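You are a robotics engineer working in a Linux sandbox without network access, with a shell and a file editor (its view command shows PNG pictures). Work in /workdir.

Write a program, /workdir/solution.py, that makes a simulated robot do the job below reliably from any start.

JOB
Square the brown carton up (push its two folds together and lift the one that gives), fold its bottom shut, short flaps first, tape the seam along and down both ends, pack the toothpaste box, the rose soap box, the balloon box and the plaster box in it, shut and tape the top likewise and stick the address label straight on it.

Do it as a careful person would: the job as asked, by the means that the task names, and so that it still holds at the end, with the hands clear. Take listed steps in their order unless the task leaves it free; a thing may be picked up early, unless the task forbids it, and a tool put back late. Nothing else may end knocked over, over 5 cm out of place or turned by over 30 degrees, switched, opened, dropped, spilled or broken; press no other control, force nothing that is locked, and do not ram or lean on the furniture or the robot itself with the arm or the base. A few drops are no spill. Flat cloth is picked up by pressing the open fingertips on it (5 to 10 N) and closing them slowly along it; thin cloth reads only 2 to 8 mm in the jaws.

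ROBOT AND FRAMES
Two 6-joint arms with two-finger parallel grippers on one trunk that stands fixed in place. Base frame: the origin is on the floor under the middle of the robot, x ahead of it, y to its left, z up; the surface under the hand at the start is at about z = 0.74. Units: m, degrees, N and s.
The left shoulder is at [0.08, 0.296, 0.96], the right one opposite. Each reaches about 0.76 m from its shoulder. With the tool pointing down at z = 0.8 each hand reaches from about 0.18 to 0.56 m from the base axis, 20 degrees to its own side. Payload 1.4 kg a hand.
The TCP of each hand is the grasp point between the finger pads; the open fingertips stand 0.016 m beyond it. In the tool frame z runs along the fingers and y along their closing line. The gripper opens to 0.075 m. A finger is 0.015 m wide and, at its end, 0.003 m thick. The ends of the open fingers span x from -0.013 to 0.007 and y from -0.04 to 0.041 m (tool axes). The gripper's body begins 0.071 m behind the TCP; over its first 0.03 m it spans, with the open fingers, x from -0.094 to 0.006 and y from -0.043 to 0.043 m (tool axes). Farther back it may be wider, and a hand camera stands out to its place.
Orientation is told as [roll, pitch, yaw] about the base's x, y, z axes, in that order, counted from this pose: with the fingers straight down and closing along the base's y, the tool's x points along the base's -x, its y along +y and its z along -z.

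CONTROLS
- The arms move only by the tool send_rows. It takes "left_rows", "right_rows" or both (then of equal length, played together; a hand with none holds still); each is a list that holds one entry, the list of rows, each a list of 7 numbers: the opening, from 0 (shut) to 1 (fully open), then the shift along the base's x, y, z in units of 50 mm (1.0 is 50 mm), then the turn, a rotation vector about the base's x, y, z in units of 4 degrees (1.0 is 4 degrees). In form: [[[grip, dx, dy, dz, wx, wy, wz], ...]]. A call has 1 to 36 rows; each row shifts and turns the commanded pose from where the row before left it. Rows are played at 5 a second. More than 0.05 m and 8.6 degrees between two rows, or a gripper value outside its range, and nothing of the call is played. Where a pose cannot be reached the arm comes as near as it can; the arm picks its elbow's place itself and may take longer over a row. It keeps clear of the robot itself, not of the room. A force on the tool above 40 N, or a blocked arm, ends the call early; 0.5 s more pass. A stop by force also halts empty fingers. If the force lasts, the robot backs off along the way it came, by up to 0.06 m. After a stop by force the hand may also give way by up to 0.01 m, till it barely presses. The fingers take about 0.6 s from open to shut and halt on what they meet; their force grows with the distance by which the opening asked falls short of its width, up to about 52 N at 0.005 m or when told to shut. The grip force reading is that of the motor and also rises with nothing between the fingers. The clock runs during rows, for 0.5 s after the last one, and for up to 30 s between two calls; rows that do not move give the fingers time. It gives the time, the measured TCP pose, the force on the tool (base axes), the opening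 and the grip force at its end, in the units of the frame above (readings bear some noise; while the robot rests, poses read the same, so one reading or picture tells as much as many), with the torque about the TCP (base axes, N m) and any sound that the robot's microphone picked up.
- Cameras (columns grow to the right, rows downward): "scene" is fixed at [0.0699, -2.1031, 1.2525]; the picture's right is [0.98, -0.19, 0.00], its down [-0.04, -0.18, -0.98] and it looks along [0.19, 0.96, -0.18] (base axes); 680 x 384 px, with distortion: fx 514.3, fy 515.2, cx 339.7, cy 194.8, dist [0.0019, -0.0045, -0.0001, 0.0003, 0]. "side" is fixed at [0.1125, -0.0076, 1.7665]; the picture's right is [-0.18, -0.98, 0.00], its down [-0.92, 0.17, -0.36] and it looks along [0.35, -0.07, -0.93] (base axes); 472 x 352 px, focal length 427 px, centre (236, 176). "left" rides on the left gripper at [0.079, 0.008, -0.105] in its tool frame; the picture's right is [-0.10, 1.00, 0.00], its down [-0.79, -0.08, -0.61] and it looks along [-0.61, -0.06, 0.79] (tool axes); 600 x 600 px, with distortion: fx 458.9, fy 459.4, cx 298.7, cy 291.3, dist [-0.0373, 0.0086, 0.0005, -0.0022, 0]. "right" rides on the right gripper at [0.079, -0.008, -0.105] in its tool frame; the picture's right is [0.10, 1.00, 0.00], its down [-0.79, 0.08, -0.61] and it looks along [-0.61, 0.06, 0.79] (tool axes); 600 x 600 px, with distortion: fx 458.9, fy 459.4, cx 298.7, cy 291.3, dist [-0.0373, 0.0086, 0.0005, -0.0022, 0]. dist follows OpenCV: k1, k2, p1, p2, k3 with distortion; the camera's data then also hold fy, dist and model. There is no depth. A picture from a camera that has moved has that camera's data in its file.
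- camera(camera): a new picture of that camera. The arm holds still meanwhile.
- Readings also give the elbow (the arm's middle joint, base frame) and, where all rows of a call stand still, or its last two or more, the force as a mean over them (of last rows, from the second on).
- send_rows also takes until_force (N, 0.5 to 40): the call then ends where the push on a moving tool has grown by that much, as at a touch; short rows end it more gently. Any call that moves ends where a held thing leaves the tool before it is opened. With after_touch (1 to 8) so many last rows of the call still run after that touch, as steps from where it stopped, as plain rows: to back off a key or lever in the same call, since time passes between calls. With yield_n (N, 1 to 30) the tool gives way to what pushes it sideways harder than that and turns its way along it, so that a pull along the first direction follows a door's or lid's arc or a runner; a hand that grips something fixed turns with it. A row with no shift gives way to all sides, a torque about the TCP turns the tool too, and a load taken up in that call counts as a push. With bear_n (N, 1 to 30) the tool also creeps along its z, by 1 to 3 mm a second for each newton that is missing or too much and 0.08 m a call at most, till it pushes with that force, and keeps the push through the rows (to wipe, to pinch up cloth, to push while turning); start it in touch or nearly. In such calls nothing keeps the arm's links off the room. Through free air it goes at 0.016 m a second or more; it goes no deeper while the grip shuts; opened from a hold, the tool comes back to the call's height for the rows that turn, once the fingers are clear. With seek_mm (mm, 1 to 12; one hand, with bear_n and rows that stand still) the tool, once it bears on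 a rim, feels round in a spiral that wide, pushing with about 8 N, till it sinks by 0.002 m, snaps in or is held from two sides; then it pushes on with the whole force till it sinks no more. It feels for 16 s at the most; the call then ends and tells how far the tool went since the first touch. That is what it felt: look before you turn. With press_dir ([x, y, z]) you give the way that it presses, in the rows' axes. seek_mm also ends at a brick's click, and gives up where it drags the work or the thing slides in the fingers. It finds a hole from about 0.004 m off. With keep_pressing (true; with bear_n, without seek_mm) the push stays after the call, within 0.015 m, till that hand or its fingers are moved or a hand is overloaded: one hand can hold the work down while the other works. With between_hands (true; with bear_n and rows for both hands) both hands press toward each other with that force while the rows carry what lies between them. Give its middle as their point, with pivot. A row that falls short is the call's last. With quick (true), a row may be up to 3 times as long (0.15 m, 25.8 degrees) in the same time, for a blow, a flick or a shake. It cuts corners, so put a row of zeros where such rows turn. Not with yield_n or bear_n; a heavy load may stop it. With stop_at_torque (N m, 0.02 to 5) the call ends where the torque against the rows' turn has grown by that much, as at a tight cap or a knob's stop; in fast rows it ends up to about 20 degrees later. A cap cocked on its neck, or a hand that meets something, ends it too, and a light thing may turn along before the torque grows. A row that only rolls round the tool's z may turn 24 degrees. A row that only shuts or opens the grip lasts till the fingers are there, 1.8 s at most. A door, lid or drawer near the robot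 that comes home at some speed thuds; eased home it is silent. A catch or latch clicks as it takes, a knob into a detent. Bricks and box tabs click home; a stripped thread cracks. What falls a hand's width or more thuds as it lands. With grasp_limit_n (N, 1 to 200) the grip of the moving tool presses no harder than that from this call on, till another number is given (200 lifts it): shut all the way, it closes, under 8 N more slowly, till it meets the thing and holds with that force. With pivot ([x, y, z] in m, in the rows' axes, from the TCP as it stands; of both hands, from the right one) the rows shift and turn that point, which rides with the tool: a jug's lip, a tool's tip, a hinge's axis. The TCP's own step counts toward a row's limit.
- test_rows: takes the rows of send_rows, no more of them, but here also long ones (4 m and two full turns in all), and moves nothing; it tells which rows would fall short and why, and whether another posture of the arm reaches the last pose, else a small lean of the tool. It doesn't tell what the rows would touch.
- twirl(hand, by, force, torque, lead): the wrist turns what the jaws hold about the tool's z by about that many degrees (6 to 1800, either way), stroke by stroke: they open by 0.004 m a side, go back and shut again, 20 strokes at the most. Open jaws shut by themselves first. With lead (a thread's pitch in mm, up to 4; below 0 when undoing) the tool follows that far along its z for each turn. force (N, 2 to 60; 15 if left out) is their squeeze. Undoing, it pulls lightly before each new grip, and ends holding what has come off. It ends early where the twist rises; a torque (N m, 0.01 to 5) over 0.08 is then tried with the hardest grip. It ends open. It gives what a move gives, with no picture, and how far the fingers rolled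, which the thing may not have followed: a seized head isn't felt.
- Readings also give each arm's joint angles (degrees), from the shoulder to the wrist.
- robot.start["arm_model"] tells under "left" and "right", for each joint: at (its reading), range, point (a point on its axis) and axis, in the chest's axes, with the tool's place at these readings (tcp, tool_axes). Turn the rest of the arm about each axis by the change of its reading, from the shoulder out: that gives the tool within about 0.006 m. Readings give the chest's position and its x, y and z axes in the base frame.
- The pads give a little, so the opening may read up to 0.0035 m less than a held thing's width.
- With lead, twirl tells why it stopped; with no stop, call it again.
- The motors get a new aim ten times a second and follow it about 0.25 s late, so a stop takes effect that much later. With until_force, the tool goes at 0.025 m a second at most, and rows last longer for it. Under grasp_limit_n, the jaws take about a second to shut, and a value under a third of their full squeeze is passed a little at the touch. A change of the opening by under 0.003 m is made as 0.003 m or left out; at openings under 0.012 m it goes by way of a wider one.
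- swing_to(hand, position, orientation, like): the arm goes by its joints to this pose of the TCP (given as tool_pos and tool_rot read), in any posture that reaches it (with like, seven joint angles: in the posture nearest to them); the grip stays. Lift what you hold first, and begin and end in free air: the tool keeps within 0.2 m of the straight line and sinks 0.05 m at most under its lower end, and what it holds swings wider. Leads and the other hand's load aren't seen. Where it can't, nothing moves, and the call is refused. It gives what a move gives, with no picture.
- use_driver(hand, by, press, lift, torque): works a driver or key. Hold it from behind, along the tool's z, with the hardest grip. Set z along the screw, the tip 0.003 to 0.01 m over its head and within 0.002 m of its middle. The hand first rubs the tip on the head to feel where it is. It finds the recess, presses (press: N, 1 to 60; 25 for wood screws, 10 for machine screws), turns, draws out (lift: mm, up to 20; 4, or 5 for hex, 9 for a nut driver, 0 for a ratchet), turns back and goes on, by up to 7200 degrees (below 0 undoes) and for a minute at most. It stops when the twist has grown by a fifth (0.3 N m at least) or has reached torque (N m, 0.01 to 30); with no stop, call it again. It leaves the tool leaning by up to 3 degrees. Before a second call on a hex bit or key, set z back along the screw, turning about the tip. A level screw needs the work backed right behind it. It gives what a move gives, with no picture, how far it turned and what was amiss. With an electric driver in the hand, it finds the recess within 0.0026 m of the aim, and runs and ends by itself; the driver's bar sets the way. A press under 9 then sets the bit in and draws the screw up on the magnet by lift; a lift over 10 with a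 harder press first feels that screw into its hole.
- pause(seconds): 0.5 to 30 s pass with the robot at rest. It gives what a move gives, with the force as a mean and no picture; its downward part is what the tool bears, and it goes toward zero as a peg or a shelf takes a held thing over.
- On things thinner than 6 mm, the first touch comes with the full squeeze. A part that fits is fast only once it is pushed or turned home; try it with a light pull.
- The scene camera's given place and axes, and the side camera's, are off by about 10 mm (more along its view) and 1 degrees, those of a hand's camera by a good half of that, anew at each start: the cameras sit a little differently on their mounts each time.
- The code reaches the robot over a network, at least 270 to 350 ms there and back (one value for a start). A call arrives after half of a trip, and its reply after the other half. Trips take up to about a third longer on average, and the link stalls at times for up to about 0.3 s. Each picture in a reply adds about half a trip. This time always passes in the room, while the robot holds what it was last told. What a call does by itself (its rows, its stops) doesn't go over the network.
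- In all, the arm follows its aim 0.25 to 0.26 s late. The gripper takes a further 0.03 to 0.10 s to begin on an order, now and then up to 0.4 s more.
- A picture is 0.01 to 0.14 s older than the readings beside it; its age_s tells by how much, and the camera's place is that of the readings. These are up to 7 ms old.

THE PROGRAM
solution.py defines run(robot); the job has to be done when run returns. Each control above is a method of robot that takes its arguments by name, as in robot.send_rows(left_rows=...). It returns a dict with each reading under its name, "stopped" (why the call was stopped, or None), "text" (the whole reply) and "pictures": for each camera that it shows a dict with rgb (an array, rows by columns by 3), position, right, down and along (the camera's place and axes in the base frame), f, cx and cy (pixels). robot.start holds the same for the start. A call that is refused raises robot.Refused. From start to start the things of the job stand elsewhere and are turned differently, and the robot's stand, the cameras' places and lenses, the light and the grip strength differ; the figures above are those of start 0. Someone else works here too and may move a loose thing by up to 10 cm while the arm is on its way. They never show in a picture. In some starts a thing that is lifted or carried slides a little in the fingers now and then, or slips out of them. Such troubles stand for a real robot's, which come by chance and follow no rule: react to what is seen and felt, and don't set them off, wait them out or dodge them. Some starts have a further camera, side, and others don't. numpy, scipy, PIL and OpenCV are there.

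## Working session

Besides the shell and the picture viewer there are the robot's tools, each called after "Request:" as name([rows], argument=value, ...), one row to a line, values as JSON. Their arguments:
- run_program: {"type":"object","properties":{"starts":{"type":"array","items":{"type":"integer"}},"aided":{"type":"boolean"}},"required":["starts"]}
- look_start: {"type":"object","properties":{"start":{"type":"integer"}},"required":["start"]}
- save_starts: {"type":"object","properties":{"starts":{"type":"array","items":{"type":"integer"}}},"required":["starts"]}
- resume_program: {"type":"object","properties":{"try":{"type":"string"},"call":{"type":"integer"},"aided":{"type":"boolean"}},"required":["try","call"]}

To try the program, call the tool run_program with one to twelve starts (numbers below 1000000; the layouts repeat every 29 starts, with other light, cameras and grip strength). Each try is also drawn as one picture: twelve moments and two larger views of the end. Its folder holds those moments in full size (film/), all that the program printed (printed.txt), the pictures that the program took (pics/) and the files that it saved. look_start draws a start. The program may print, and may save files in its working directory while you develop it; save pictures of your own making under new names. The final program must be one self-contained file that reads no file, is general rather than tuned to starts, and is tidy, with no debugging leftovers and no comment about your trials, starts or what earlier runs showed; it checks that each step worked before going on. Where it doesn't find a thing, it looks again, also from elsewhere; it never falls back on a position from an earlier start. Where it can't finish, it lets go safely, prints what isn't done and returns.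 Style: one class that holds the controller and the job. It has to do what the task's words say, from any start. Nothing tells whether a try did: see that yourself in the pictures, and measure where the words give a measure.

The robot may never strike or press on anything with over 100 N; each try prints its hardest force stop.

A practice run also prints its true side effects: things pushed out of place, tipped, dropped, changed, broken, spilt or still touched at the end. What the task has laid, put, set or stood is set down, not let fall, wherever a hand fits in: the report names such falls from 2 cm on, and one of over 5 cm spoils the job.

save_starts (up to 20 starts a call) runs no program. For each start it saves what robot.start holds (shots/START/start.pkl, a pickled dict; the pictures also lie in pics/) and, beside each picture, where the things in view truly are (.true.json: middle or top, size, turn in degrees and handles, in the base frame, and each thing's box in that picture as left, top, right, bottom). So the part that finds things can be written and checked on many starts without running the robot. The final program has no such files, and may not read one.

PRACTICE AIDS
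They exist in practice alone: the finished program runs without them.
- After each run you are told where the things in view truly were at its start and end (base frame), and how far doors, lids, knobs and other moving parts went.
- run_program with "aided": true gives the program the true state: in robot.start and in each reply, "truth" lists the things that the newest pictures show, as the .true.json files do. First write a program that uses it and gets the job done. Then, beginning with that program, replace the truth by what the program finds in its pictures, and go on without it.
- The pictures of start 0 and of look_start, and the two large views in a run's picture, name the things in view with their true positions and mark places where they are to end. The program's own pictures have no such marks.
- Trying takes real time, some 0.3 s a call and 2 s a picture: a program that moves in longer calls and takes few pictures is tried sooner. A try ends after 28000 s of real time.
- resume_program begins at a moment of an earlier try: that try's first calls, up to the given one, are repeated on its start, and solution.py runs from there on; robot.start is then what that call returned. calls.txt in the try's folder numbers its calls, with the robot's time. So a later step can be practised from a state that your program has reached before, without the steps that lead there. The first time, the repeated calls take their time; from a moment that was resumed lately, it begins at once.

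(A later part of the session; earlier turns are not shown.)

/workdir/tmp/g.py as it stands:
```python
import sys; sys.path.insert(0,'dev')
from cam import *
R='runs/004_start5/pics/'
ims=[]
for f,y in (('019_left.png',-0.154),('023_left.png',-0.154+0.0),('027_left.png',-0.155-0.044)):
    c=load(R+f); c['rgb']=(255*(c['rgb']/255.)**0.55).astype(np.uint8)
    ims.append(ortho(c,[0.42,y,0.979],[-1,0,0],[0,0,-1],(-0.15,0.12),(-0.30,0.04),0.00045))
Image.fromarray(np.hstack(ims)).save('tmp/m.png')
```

```bash
cd /workdir && ls dev src tmp && cat mk.sh rs.py
```

```text
dev:
cam.py
e1.py
e10.py
e11.py
e12.py
e13.py
e14.py
e15.py
e16.py
e17.py
e18.py
e19.py
e2.py
e20.py
e21.py
e22.py
e23.py
e24.py
e25.py
e26.py
e27.py
e28.py
e29.py
e3.py
e4.py
e5.py
e6.py
e7.py
e8.py
e9.py
g.py
kin.py
lib.py
off.py
q2.py
st.py
st2.py
st3.py
st4.py
t.py
tape.py

src:
dev.py
p0.py
p1.py

tmp:
a.png
b.png
g.py
m.png
o.py
s1.py
s10.py
s2.py
s3.py
s4.py
s5.py
s6.py
s7.py
s8.py
s9.py
st.py
tab.py
v1.py
#!/bin/bash
# ./mk.sh dev/eN.py ... : program parts + dev layer + experiment;  ./mk.sh final : the finished program
cd /workdir
if [ "$1" = final ]; then cat src/p[0-9]*.py src/run.py > solution.py; else cat src/p[0-9]*.py src/dev.py "$@" > solution.py; fi
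python3 -m py_compile solution.py
#!/usr/bin/env python3
# ./rs.py TRY CALL : after mk.sh, embeds the Dev state (aims, truth, attributes) of that moment in solution.py
import sys,pickle
tr,call=sys.argv[1],int(sys.argv[2])
t=[float(l.split()[1]) for l in open(f'/workdir/runs/{tr}/calls.txt') if l.split()[0]==str(call)][0]
best=None
with open(f'/workdir/runs/{tr}/state.pkl','rb') as f:
    try:
        while True:
            c,st=pickle.load(f)
            if c<=t+.06: best=c,st
    except EOFError: pass
s=open('/workdir/solution.py').read().replace("RESUME=''","RESUME='%s'"%pickle.dumps(best[1]).hex()); open('/workdir/solution.py','w').write(s); print('state at',best[0],'for',t)
```

```bash
cd /workdir && cat src/p0.py src/p1.py src/dev.py
```

```text
"""Erects, packs, tapes and labels a carton with two arms.

Poses are 4 x 4 matrices in the base frame; lengths are in metres and angles in degrees.
"""
import itertools

import cv2
import numpy as np
from scipy.optimize import least_squares
from scipy.spatial.transform import Rotation

X, Y, Z = np.eye(3)
HANDS = {'left': 1, 'right': -1}
TABLE = 0.74
TIP = 0.016
JOINT_RANGE = np.array([[-148, 173], [-88, 118], [2, 175], [-88, 88], [2, 178], [-118, 118]], float)
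JOINT_STIFFNESS = np.array([300, 400, 400, 14, 12, 11.0])
FINGER_BALLS = np.array([[0, 0.002, 0.011, 0.005], [-0.008, 0.004, -0.006, 0.011], [-0.02, 0.009, -0.029, 0.019],
                         [-0.055, 0.012, -0.048, 0.017], [-0.08, 0.012, -0.058, 0.014]])
HAND_BALLS = np.array([[x, y, -0.074, 0.019] for x in (-0.077, -0.044, -0.011) for y in (-0.03, 0, 0.03)]
                      + [[-0.044, 0, z, 0.034] for z in (-0.11, -0.145, -0.18)]
                      + [[0.02, 0, -0.125, 0.012], [0.05, 0, -0.125, 0.012], [0.087, 0, -0.118, 0.021]])


def cos(a):
    return np.cos(np.radians(a))


def sin(a):
    return np.sin(np.radians(a))


def unit(v):
    return np.asarray(v, float) / np.linalg.norm(v)


def level(a):
    """The level unit vector with bearing a."""
    return np.array([cos(a), sin(a), 0.0])


def bearing(v):
    return np.degrees(np.arctan2(v[1], v[0]))


def wrap(a, period=360):
    return (a + period / 2) % period - period / 2


def pose(p=(0, 0, 0), R=np.eye(3)):
    T = np.eye(4)
    T[:3, :3], T[:3, 3] = R, p
    return T


def turn(axis, a, about=(0, 0, 0)):
    """The rotation by a about an axis through a point."""
    R = Rotation.from_rotvec(unit(axis) * a, degrees=True).as_matrix()
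    return pose(about - R @ np.asarray(about, float), R)


def aimed(p, z, x=None, y=None):
    """The pose at p with this z axis and its x or y axis as near as may be to the one given."""
    z = unit(z)
    x = unit(np.cross(y, z) if x is None else x - z * (x @ z))
    return pose(p, np.column_stack([x, np.cross(z, x), z]))


def apply(T, points):
    return np.asarray(points, float) @ T[:3, :3].T + T[:3, 3]


def step(A, B):
    """Shift and rotation vector that lead from pose A to pose B."""
    return B[:3, 3] - A[:3, 3], Rotation.from_matrix(B[:3, :3] @ A[:3, :3].T).as_rotvec(degrees=True)


def blend(A, B, k):
    shift, spin = step(A, B)
    return pose(A[:3, 3] + k * shift, Rotation.from_rotvec(k * spin, degrees=True).as_matrix() @ A[:3, :3])


inverse = np.linalg.inv


def moved(T, balls):
    return np.column_stack([apply(T, balls[:, :3]), balls[:, 3]])


def gap(balls, others):
    """The least distance between two sets of balls."""
    return (np.linalg.norm(balls[:, None, :3] - others[:, :3], axis=2) - balls[:, 3:] - others[:, 3]).min()


def clearance(balls, boxes):
    """The least distance from balls to the table and to boxes given as (pose, size)."""
    least = (balls[:, 2] - balls[:, 3]).min() - TABLE
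    for T, size in boxes:
        out = np.abs((balls[:, :3] - T[:3, 3]) @ T[:3, :3]) - np.asarray(size) / 2
        least = min(least, (np.linalg.norm(np.maximum(out, 0), axis=1) + np.minimum(out.max(1), 0) - balls[:, 3]).min())
    return least


class Failed(Exception):
    """A step of the job could not be done."""


class Packer:
    def __init__(self, robot):
        self.robot = robot
        self.reading = robot.start
        self.aim = {h: self.tool(h) for h in HANDS}
        self.opening = {h: min(1.0, self.width(h) / 0.075) for h in HANDS}
        self.load = {h: (0.0, np.zeros(3)) for h in HANDS}

    # ---------------------------------------------------------------- kinematics

    @staticmethod
    def joints(h, T):
        """Joint angles for a tool pose, and their least margin to the limits (negative: out of reach)."""
        side = HANDS[h]
        x, z = T[:3, 0], T[:3, 2]
        wrist = T[:3, 3] - 0.1664 * z - 0.044 * x - (0.06, 0.3 * side, 0.96)
        out = unit(wrist * (1, 1, 0))
        across = np.array([-out[1], out[0], 0])
        pitch = wrap(np.degrees(np.arctan2(z @ out, z[2])) - 90) + 90
        r, up = wrist @ out - 0.02 - 0.074 * sin(pitch), wrist[2] - 0.074 * cos(pitch)
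        bend = np.degrees(np.arccos(np.clip((r * r + up * up - 0.264 ** 2 - 0.2522 ** 2) / (2 * 0.264 * 0.2522), -1, 1)))
        shoulder = np.degrees(np.arctan2(r, up) - np.arctan2(0.2522 * sin(bend), 0.264 + 0.2522 * cos(bend)))
        elbow = bend + 13.76
        x0 = cos(pitch) * out - sin(pitch) * Z
        q = np.array([-side * bearing(out), shoulder, elbow, pitch - shoulder - elbow,
                      90 + side * np.degrees(np.arcsin(np.clip(z @ across, -1, 1))),
                      -side * np.degrees(np.arctan2(np.linalg.det([z, x0, x]), x @ x0))])
        stretch = bend - 12 - 1000 * max(0, np.hypot(r, up) - 0.5162)
        return q, min((q - JOINT_RANGE[:, 0]).min(), (JOINT_RANGE[:, 1] - q).min(), stretch)

    @staticmethod
    def chain(h, q):
        """Tool pose, points on the six joint axes and those axes, for joint angles q."""
        side = HANDS[h]
        out = level(-side * q[0])
        across = np.array([-out[1], out[0], 0])
        link = lambda a: sin(a) * out + cos(a) * Z
        base = np.array([0.06, 0.3 * side, 0.96])
        shoulder = base + 0.02 * out
        elbow = shoulder + 0.264 * link(q[1])
        forearm = elbow + 0.2522 * link(q[1] + q[2] - 13.76)
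        ahead, x0 = link(q[1] + q[2] + q[3]), link(q[1] + q[2] + q[3] + 90)
        wrist = forearm + 0.074 * ahead
        z = sin(q[4]) * ahead - side * cos(q[4]) * across
        x = cos(q[5]) * x0 - side * sin(q[5]) * np.cross(z, x0)
        return (aimed(wrist + 0.1664 * z + 0.044 * x, z, x=x),
                np.array([base, shoulder, elbow, forearm, wrist, wrist]),
                np.array([-side * Z, across, across, across, -side * x0, -side * z]))

    def margin(self, h, *poses):
        return min(self.joints(h, T)[1] for T in poses)

    def within_reach(self, h, T):
        """T, or the nearest pose that the arm can take; the place counts for more than the orientation."""
        q, margin = self.joints(h, T)
        if margin >= 1.5:
            return T
        low, high = JOINT_RANGE[:, 0] + 1.5, JOINT_RANGE[:, 1] - 1.5
        low[2] = 27.5

        def miss(angles):
            shift, spin = step(self.chain(h, angles)[0], T)
            return np.r_[1500 * shift, spin]
        start = np.clip(q, low + 0.1, high - 0.1)
        return self.chain(h, least_squares(miss, start, bounds=(low, high), max_nfev=25).x)[0]

    def pushing(self, h, T, force=np.zeros(3), at=None):
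        """The command under which the soft arm rests at T while it bears its load and pushes with this force."""
        T = self.within_reach(h, T)
        q = self.joints(h, T)[0]
        _, points, axes = self.chain(h, q)
        at = apply(T, TIP * Z) if at is None else at
        weight, centre = self.load[h]
        torques = np.cross(axes, at - points) @ force + np.cross(axes, apply(T, centre) - points) @ (weight * Z)
        return self.chain(h, q + np.degrees(torques / JOINT_STIFFNESS))[0]

    def body(self, h, T, opening=None):
        """Balls (x, y, z, radius) that fill the hand and its arm; the first ten are the fingers."""
        half = 0.0375 * (self.opening[h] if opening is None else opening)
        finger = FINGER_BALLS + (0, half, 0, 0)
        hand = np.vstack([np.stack([finger, finger * (1, -1, 1, 1)], 1).reshape(-1, 4), HAND_BALLS])
        _, (_, shoulder, elbow, forearm, wrist, _), axes = self.chain(h, self.joints(h, T)[0])
        knee = elbow + 0.06 * np.cross(unit(forearm - elbow), axes[1])
        arm = [(*(wrist + 0.06 * HANDS[h] * axes[4]), 0.036), (*forearm, 0.04), (*elbow, 0.048)]
        arm += [(*(knee + k * (forearm - knee)), 0.032) for k in (0.15, 0.33, 0.5, 0.67, 0.83)]
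        arm += [(*(shoulder + k * (elbow - shoulder)), 0.042) for k in (0.2, 0.4, 0.6, 0.8)]
        return np.vstack([moved(T, hand), arm])

    # ---------------------------------------------------------------- motion

    def tool(self, h):
        R = Rotation.from_euler('xyz', self.reading[h + '_tool_rot'], degrees=True).as_matrix()
        return pose(self.reading[h + '_tool_pos'], R @ np.diag([-1, 1, -1]))

    def fingertip(self, h):
        return apply(self.tool(h), TIP * Z)

    def force(self, h):
        return np.array(self.reading[h + '_force'])

    def width(self, h):
        return self.reading[h + '_gripper_width']

    def play(self, paths, **options):
        """Sends lists of (pose, opening), one list a hand. Returns whether they were played to their end."""
        for first in range(0, len(next(iter(paths.values()))), 36):
            rows, aims = {}, {}
            for h, path in paths.items():
                aim, rows[h + '_rows'] = self.aim[h], [[]]
                for T, opening in path[first:first + 36]:
                    shift, spin = step(aim, self.within_reach(h, T))
                    k = min(1, 0.049 / max(np.linalg.norm(shift), 1e-9), 8.5 / max(np.linalg.norm(spin), 1e-9))
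                    rows[h + '_rows'][0].append([float(v) for v in (opening, *(k * shift / 0.05), *(k * spin / 4))])
                    aim = pose(aim[:3, 3] + k * shift, Rotation.from_rotvec(k * spin, degrees=True).as_matrix() @ aim[:3, :3])
                aims[h] = aim, opening
            self.reading = self.robot.send_rows(**rows, **options)
            for h, (aim, opening) in aims.items():
                lost = self.reading['stopped'] or h + ' hand out of reach' in self.reading['text']
                self.aim[h], self.opening[h] = self.tool(h) if lost else aim, opening
            if self.reading['stopped']:
                return False
        return True

    def legs(self, goals):
        """The goals of the hands (a pose, a (pose, opening) or a list of such), leg by leg."""
        goals = {h: g if isinstance(g, list) else [g] for h, g in goals.items() if g is not None}
        now = {h: (self.aim[h], self.opening[h]) for h in goals}
        for i in range(max(map(len, goals.values()))):
            leg = {}
            for h, way in goals.items():
                goal = way[min(i, len(way) - 1)]
                T, opening = goal if isinstance(goal, tuple) else (goal, now[h][1])
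                leg[h], now[h] = (now[h][0], T, opening), (T, opening)
            yield leg

    def move(self, left=None, right=None, speed=0.03, spin=7, **options):
        """Moves along straight lines, by at most `speed` and `spin` a row."""
        paths = {}
        for leg in self.legs({'left': left, 'right': right}):
            n = int(np.ceil(max(max(np.linalg.norm(d) / limit for d, limit in zip(step(A, B), (speed, spin)))
                                for A, B, _ in leg.values()) - 1e-6)) or 1
            for h, (A, B, opening) in leg.items():
                paths.setdefault(h, []).extend((blend(A, B, i / n), opening) for i in range(1, n + 1))
        return self.play(paths, **options)

    def swing(self, left=None, right=None, pace=1.0):
        """Moves through free air with the joints turning evenly."""
        paths = {}
        for leg in self.legs({'left': left, 'right': right}):
            ends = {h: [self.joints(h, self.within_reach(h, T))[0] for T in (A, B)] for h, (A, B, _) in leg.items()}
            between = lambda h, k: self.chain(h, ends[h][0] + k * (ends[h][1] - ends[h][0]))[0]
            n = max(np.linalg.norm(d) / limit for h in leg for k in np.arange(0, 1, 0.1)
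                    for d, limit in zip(step(between(h, k), between(h, k + 0.1)), (0.004, 0.8)))
            n = int(np.ceil(n / pace)) or 1
            for h in leg:
                paths.setdefault(h, []).extend((between(h, i / n), leg[h][2]) for i in range(1, n + 1))
        done = self.play(paths)
        for h in paths:
            self.aim[h] = self.pushing(h, self.tool(h))
        return done

    def set_jaws(self, h, opening, **options):
        self.play({h: [(self.aim[h], opening)] * 2}, **options)


import re, pickle
RESUME=''
def rp(T): return np.round(Rotation.from_matrix(T[:3,:3]@np.diag([-1,1,-1])).as_euler('xyz',degrees=True)).astype(int)
def mm(v): return np.round(np.array(v)*1000).astype(int)
class Dev(Packer):
    def __init__(s,robot):
        s.truth={}; s.fresh=[]; s.note(robot.start); s.ncall=0
        super().__init__(robot); s.log=[]
        if RESUME and robot.start['clock']>1:
            st=pickle.loads(bytes.fromhex(RESUME)); t=dict(s.truth); s.__dict__.update(st); s.truth.update(t)
    def save(s):
        with open('state.pkl','ab') as f: pickle.dump((s.reading['clock'],{k:v for k,v in s.__dict__.items() if k not in ('robot','reading','log','fresh')}),f)
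    def note(s,rep):
        if rep.get('truth') is not None:
            for t in rep['truth']: s.truth[t['name']]=t
            s.fresh=[t['name'] for t in rep['truth']]
    def play(s,paths,**kw):
        for h,P in paths.items():
            m,T=min(((s.joints(h,T)[1],T) for T,_ in P),key=lambda a:a[0])
            if m<-2: print(f"  !! {s.reading['clock']:.0f}s reach {h} {m:.0f}",mm(T[:3,3]),np.round(s.joints(h,T)[0]).astype(int))
        ok=super().play(paths,**kw); rep=s.reading; s.note(rep); s.save()
        if rep['stopped'] and 'as much as was asked' not in rep['stopped']: print(f"   STOP {rep['clock']:.0f}s",rep['stopped'][:110])
        for l in rep['text'].split('\n'):
            if l and not re.match(r"(heard|stops so|clock|left_|right_|chest|left joints|right joints|stopped)",l): print(f"   >> {rep['clock']:.0f}s",l[:200])
        return ok
    def pic(s,*cs):
        for c in cs: rep=s.robot.camera(camera=c); s.note(rep)
        return rep['pictures'][c]
    def brief(s,*keys):
        o=[]
        for n in sorted(s.fresh):
            t=s.truth[n]
            if any(k in n for k in keys):
                m=''.join(w[0] for w in n.split()[2:]) if 'carton' in n else n.split()[-2]
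                o.append(f"{m}:{t['now']:.0f}" if 'now' in t else f"{m or 'C'}:{mm(t.get('centre',t.get('top')))}y{t.get('yaw'):.0f}t{t.get('tilt')}")
        return ' '.join(o)
    def at(s,h): return f"{h[0]} tip{mm(s.fingertip(h))} F{np.round(s.force(h)).astype(int)} w{s.width(h)*1000:.0f}"
    def walls(s):
        s.pic('side'); a,b=[np.array(s.truth['brown carton %s wall'%h]['centre']) for h in HANDS]
        return (a+b)/2,unit((a-b)*[1,1,0])
```

```bash
cd /workdir && cat dev/e12.py dev/st4.py dev/g.py dev/t.py
```

```text
def tipup(c,E0,yaw0,E1,yaw1,L,psi=30,th0=20,grip=15):
    def hand(E,yaw,ph,th,d=.06):
        u=level(yaw); f=np.cross(u,Z)
        a=f*cos(ph)-Z*sin(ph); n=Z*cos(ph)+f*sin(ph); e=f*cos(th)-Z*sin(th)
        return aimed(E-L*a+.174*n-d*e,e*cos(psi)+u*sin(psi),y=-np.cross(e,u))
    T=hand(E0,yaw0,0,th0); T[:3,3]=hand(E0,yaw0,0,0)[:3,3]; back=pose(-.05*np.cross(level(yaw0),Z)+.01*Z)@T
    c.swing(right=(pose(.08*Z)@back,1)); c.move(right=[back,T],speed=.015); print(c.at('right'),mm(T[:3,3]))
    c.set_jaws('right',0,grasp_limit_n=grip); c.pic('side'); print('pinch',c.at('right'),c.brief('flap','wall'))
    def at(ph):
        k=np.clip((ph-5)/45,0,1); return hand(E0+(E1-E0)*k,yaw0+(yaw1-yaw0)*k,ph,min(85,max(th0,ph+20)))
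    for a in ((5,10,20,30),(40,50),(60,70),(80,90)):
        c.move(right=[at(ph) for ph in a],speed=.015,spin=5); c.pic('side'); print(a[-1],c.at('right'),c.truth['brown carton right wall']['axis'],c.brief('flap','right wall'))
    c.set_jaws('right',.5); c.move(right=at(90)@pose(-.07*Z)); c.pic('side'); print(c.brief('carton'))
def run(robot):
    c=Dev(robot); C,u=c.walls(); C[2]=.74
    tipup(c,C+.135*np.cross(u,Z),bearing(u),np.array([.42-.088,-.05,.74]),90,.186)
def both(f): return {h:f(h) for h in HANDS}
def close(c,C,u):
    f=np.cross(u,Z)
    def rep(t,*cs): c.pic('side',*cs); print(t,c.at('left'),c.at('right'),c.brief('bottom flap','inside'))
    def flap(out,half,high,al,r):
        d=Z*cos(al)-out*sin(al); n=out*cos(al)+Z*sin(al)
        return C+half*out+high*Z+r*d,d,n
    def S(h,al,lam=None,lift=0,F=4):
        out=u*HANDS[h]; p,d,n=flap(out,.1215,.047,al,np.interp(al,[-25,0,90],[.065,.06,.052])); lam=lam or np.interp(al,[0,60,90,135],[45,42,36,28]); p=p+.005*n+.03*f+lift*Z
        T=aimed(p,-Z*cos(lam)-out*sin(lam)+.3*f,x=out)@pose(-TIP*Z)
        return c.pushing(h,T,-n*np.interp(al,[-5,10],[0,F]))
    w=level(np.clip(102,bearing(u)-12,bearing(u)+12))
    def B(e,z,lam=37):
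        p=C+e*w+(.049+z)*Z-.008*f; return turn(w,-10,p)@aimed(p,w*sin(lam)-Z*cos(lam),x=w)@pose(-TIP*Z)
    c.swing(**both(lambda h: (S(h,-25,lift=.06),0)))
    c.move(**both(lambda h: [S(h,a) for a in (-20,0,20,40,60,80,100,115,130)]),speed=.012,spin=5); rep('shorts')
    c.move(left=[S('left',115,F=2),S('left',102,50,F=2)],right=[S('right',115,F=2),S('right',102,F=1),S('right',75,F=0),S('right',45,F=0),pose(-.03*u+.07*Z)@S('right',45,F=0)],speed=.012)
    c.swing(right=B(-.04,.13)); rep('turned')
    c.move(right=[B(.03,.09),B(.046,.06)]); c.move(right=[B(.046,.03),B(.052,-.012)],speed=.01); rep('bridge')
    SL=lambda al,lift: S('left',al,50,lift,0)
    def pinch(al,r=.055,e=.086,lam=62,back=0,F=0):
        p,d,n=flap(f,.0865,.051,al,r); p=p+e*u
        T=aimed(p,-d*cos(lam)-u*sin(lam),x=u)@pose(-(TIP+back)*Z)
        return c.pushing('left',T,-F*Z-.3*F*f)
    c.move(left=[SL(85,.02),pose(.08*u+.04*Z)@SL(85,.02),(pinch(0,back=.07),.65),pinch(0)],speed=.02); rep('fork')
    c.set_jaws('left',0,grasp_limit_n=20)
    c.move(left=[pinch(0,F=6),pinch(15,F=8),pinch(32,F=7),pinch(47,F=7)],speed=.008,spin=4); rep('lean')
    def R(al,r=.07,e=.06,lift=0,F=None):
        p,d,n=flap(-f,.0865,.051,al,r); p=p+.004*n+e*u+lift*Z
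        T=aimed(p,-Z*cos(33)+w*sin(33)+.3*f,x=w)@pose(-TIP*Z)
        return c.pushing('right',T,-n*(np.interp(al,[-5,10,90],[0,.3,.42])/r if F is None else F))
    def L(al,roll,gap,r=.06,e=.086,F=None,lam=58,back=0):
        p,d,n=flap(f,.0865,.051,al,r); p=p+.003*n+e*u
        up=Z*cos(roll)-f*sin(roll); side=f*cos(roll)+Z*sin(roll)
        T=aimed(p-gap/2*side,-up*cos(lam)-u*sin(lam),x=u)@pose(-TIP*Z)
        return c.pushing('left',T,-n*(.45/r if F is None else F)-back*f),gap/.075
    c.move(right=[B(.035,.02),B(-.03,.115),R(-22,e=0,lift=.05),R(-22,e=.04),R(-3,e=.05)],speed=.02); rep('out')
    c.move(left=[L(49,42,.012),L(53,20,.025),L(58,5,.032)],right=R(5),speed=.008,spin=4); rep('far1')
    c.move(left=[L(58,5,.032,back=1)]*3+[L(58,5,.032)],right=[R(20),R(35),R(50,e=.05),R(65,.065,.03),R(78,.06,.01),R(90,.055,-.01,F=10)],speed=.008); rep('near')
    c.move(left=[L(65,0,.045),L(80,0,.056),L(90,0,.056,F=16)],speed=.008,spin=4); rep('far')
    c.move(right=R(90,.055,-.08,lift=.08,F=0)); rep('held')
def shift(c,C,u,C1,yaw1):
    def hand(C,u,back=0):
        f=np.cross(u,Z); return aimed(C-.0865*f+.10*Z-.02*u,-Z*cos(30)+u*sin(30),x=-u)@pose(-(TIP+back)*Z)
    c.swing(right=(hand(C,u,.08),.8)); c.move(right=hand(C,u),speed=.015); c.set_jaws('right',0,grasp_limit_n=15)
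    C1=np.r_[C1,C[2]]; u1=level(yaw1)
    c.move(right=[hand(C+k*(C1-C),unit(u+k*(u1-u))) for k in (.33,.67,1)],speed=.012,spin=3); c.set_jaws('right',.6); c.move(right=hand(C1,u1,.08))
def look(c,h,target,d,dist,offs=(12,22,32)):
    d=unit(d); base=aimed(target-dist*d,d,x=unit(np.cross(d,[.1,.9,.3])))
    return max((base@turn(Z,r)@turn(Y,o)@pose(-np.array([.079,.008*HANDS[h],-.105])) for r in range(0,360,15) for o in offs),key=lambda T:c.margin(h,T))
def grasp(tilt,flip,xg=-.05):
    z=-Z*cos(tilt)+X*sin(tilt); return aimed([xg,-.0175,-.024],z,x=X if flip else -X)@pose(-TIP*Z)
ROLLER=np.array([.1415,-.0505,0])
def gun(C,T,e,dz,g):
    t=level(T); return aimed(C+e*t+dz*Z,np.cross(Z,t),x=-Z*cos(g)+t*sin(g))@pose(-ROLLER)
def gunpose(c,G):
    for cam in ('side','right','scene'):
        c.pic(cam)
        if 'blue tape gun' in c.fresh: break
    else: print('gun not seen'); return G
    t=c.truth['blue tape gun']; return pose(t['centre'])@turn(Z,t['yaw'])
def fetch(c):
    G=gunpose(c,pose([.484,-.441,.769])@turn(Z,10)); H=grasp(30,0,-.055); up=lambda z,T: pose(z*Z)@T
    c.swing(right=(up(.12,G@H),.7)); c.move(right=[up(.03,G@H),G@H],speed=.012); c.set_jaws('right',0,grasp_limit_n=200)
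    G2=pose([.44,-.45,.769])@turn(Z,82)
    c.move(right=[up(.06,G@H),up(.06,G2@H)],speed=.02,spin=6); c.move(right=up(.002,G2@H),speed=.008); c.set_jaws('right',.7); c.move(right=up(.1,G2@H))
    G=gunpose(c,G2); H=grasp(0,1)
    c.swing(right=up(.09,G@H)); c.move(right=[up(.03,G@H),G@H],speed=.012); c.set_jaws('right',0)
    c.move(right=up(.15,G@H),speed=.015); c.pic('side'); print(c.brief('gun'),mm(up(.15,G)[:3,3]))
def tp(c,C,u):
    H=grasp(0,1); c.load['right']=(4.7,apply(inverse(H),[.02,0,0])); T=bearing(u); f=np.cross(u,Z)
    def G(e,dz,g,F=(0,0),s=0):
        P=gun(C+s*f,T,e,dz,g); return c.pushing('right',P@H,F[0]*u-F[1]*Z,apply(P,ROLLER))
    def rep(tag,*cs):
        P=c.tool('right')@inverse(H); r=apply(P,ROLLER)-C; c.pic('side',*cs)
        print(tag,'e,f,z',mm([r@u,r@f,r[2]]),'g',round(np.degrees(np.arctan2(P[:3,0]@u,-P[2,0]))),np.round(c.force('right')).astype(int),c.brief('inside','front bottom','back bottom'),*[n for n in c.fresh if 'tape' in n and 'gun' not in n])
        return r@u,r[2]
    return G,rep,f
def hold(c,C,u,e,z=0,F=0,lam=40,gap=.07):
    return c.pushing('left',aimed(C+e*u+z*Z,-Z*cos(lam)-u*sin(lam),x=u)@pose(-TIP*Z),-F*Z),gap/.075
GUNB=np.array([[.044,.0105,0,.057],[.1415,-.0505,.015,.016],[.1415,-.0505,-.015,.016],[.105,-.03,0,.03]]+[[x,-.0175,0,.022] for x in (-.14,-.11,-.08,-.05,-.02)])
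def cross_hold(c,C,u,z=0,F=0,e=.02,lam=35,az=-30,ro=90):
    f=np.cross(u,Z); d=u*cos(az)+f*sin(az)
    return c.pushing('left',aimed(C+e*u+z*Z,-Z*cos(lam)-d*sin(lam),x=d)@turn(Z,ro)@pose(-TIP*Z),-F*Z),.5
def gun_true(c,P):
    t=c.truth['blue tape gun']; v=np.array(t['handles'][0])-t['centre']
    def res(w):
        R=Rotation.from_rotvec(w).as_matrix()@P[:3,:3]; x=R[:,0]
        return np.r_[(R@[-.0934,-.0175,0]-v)/.0006,(np.degrees(np.arccos(R[2,2]))-t.get('tilt',0))/.3,wrap(bearing(x)-t['yaw'])/(.3/max(np.hypot(*x[:2]),.02)),w*3]
    w=least_squares(res,np.zeros(3)).x; return pose(t['centre'],Rotation.from_rotvec(w).as_matrix()@P[:3,:3])
def tp2(c,C,u):
    H=grasp(0,1); c.load['right']=(4.7,apply(inverse(H),[.02,0,0])); T=bearing(u); f=np.cross(u,Z)
    def G(e,dz,g,F=(0,0),s=0,roll=0,yaw=0):
        P=gun(C+s*f,T,e,dz,g); r=apply(P,ROLLER); P=turn(Z,yaw,r)@turn(u,roll,r)@P; return c.pushing('right',P@H,F[0]*u-F[1]*Z,r)
    def desc(P):
        r=apply(P,ROLLER)-C; a=-P[:3,2]
        return f"{mm([r@u,r@f,r[2]])} g{np.degrees(np.arctan2(P[:3,0]@u,-P[2,0])):.0f} ro{-np.degrees(np.arcsin(a[2])):.1f} ya{np.degrees(np.arcsin(a@u)):.1f}"
    def rep(tag,*cs):
        P=c.tool('right')@inverse(H); snd=re.findall('heard: (.*)',c.reading['text']); c.pic('side'); tr=desc(gun_true(c,P)) if 'blue tape gun' in c.fresh else ''
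        if cs: c.pic(*cs)
        print(tag,'read',desc(P),'true',tr,'F',np.round(c.force('right')).astype(int),*snd,c.brief('inside'))
    return G,rep,f
```

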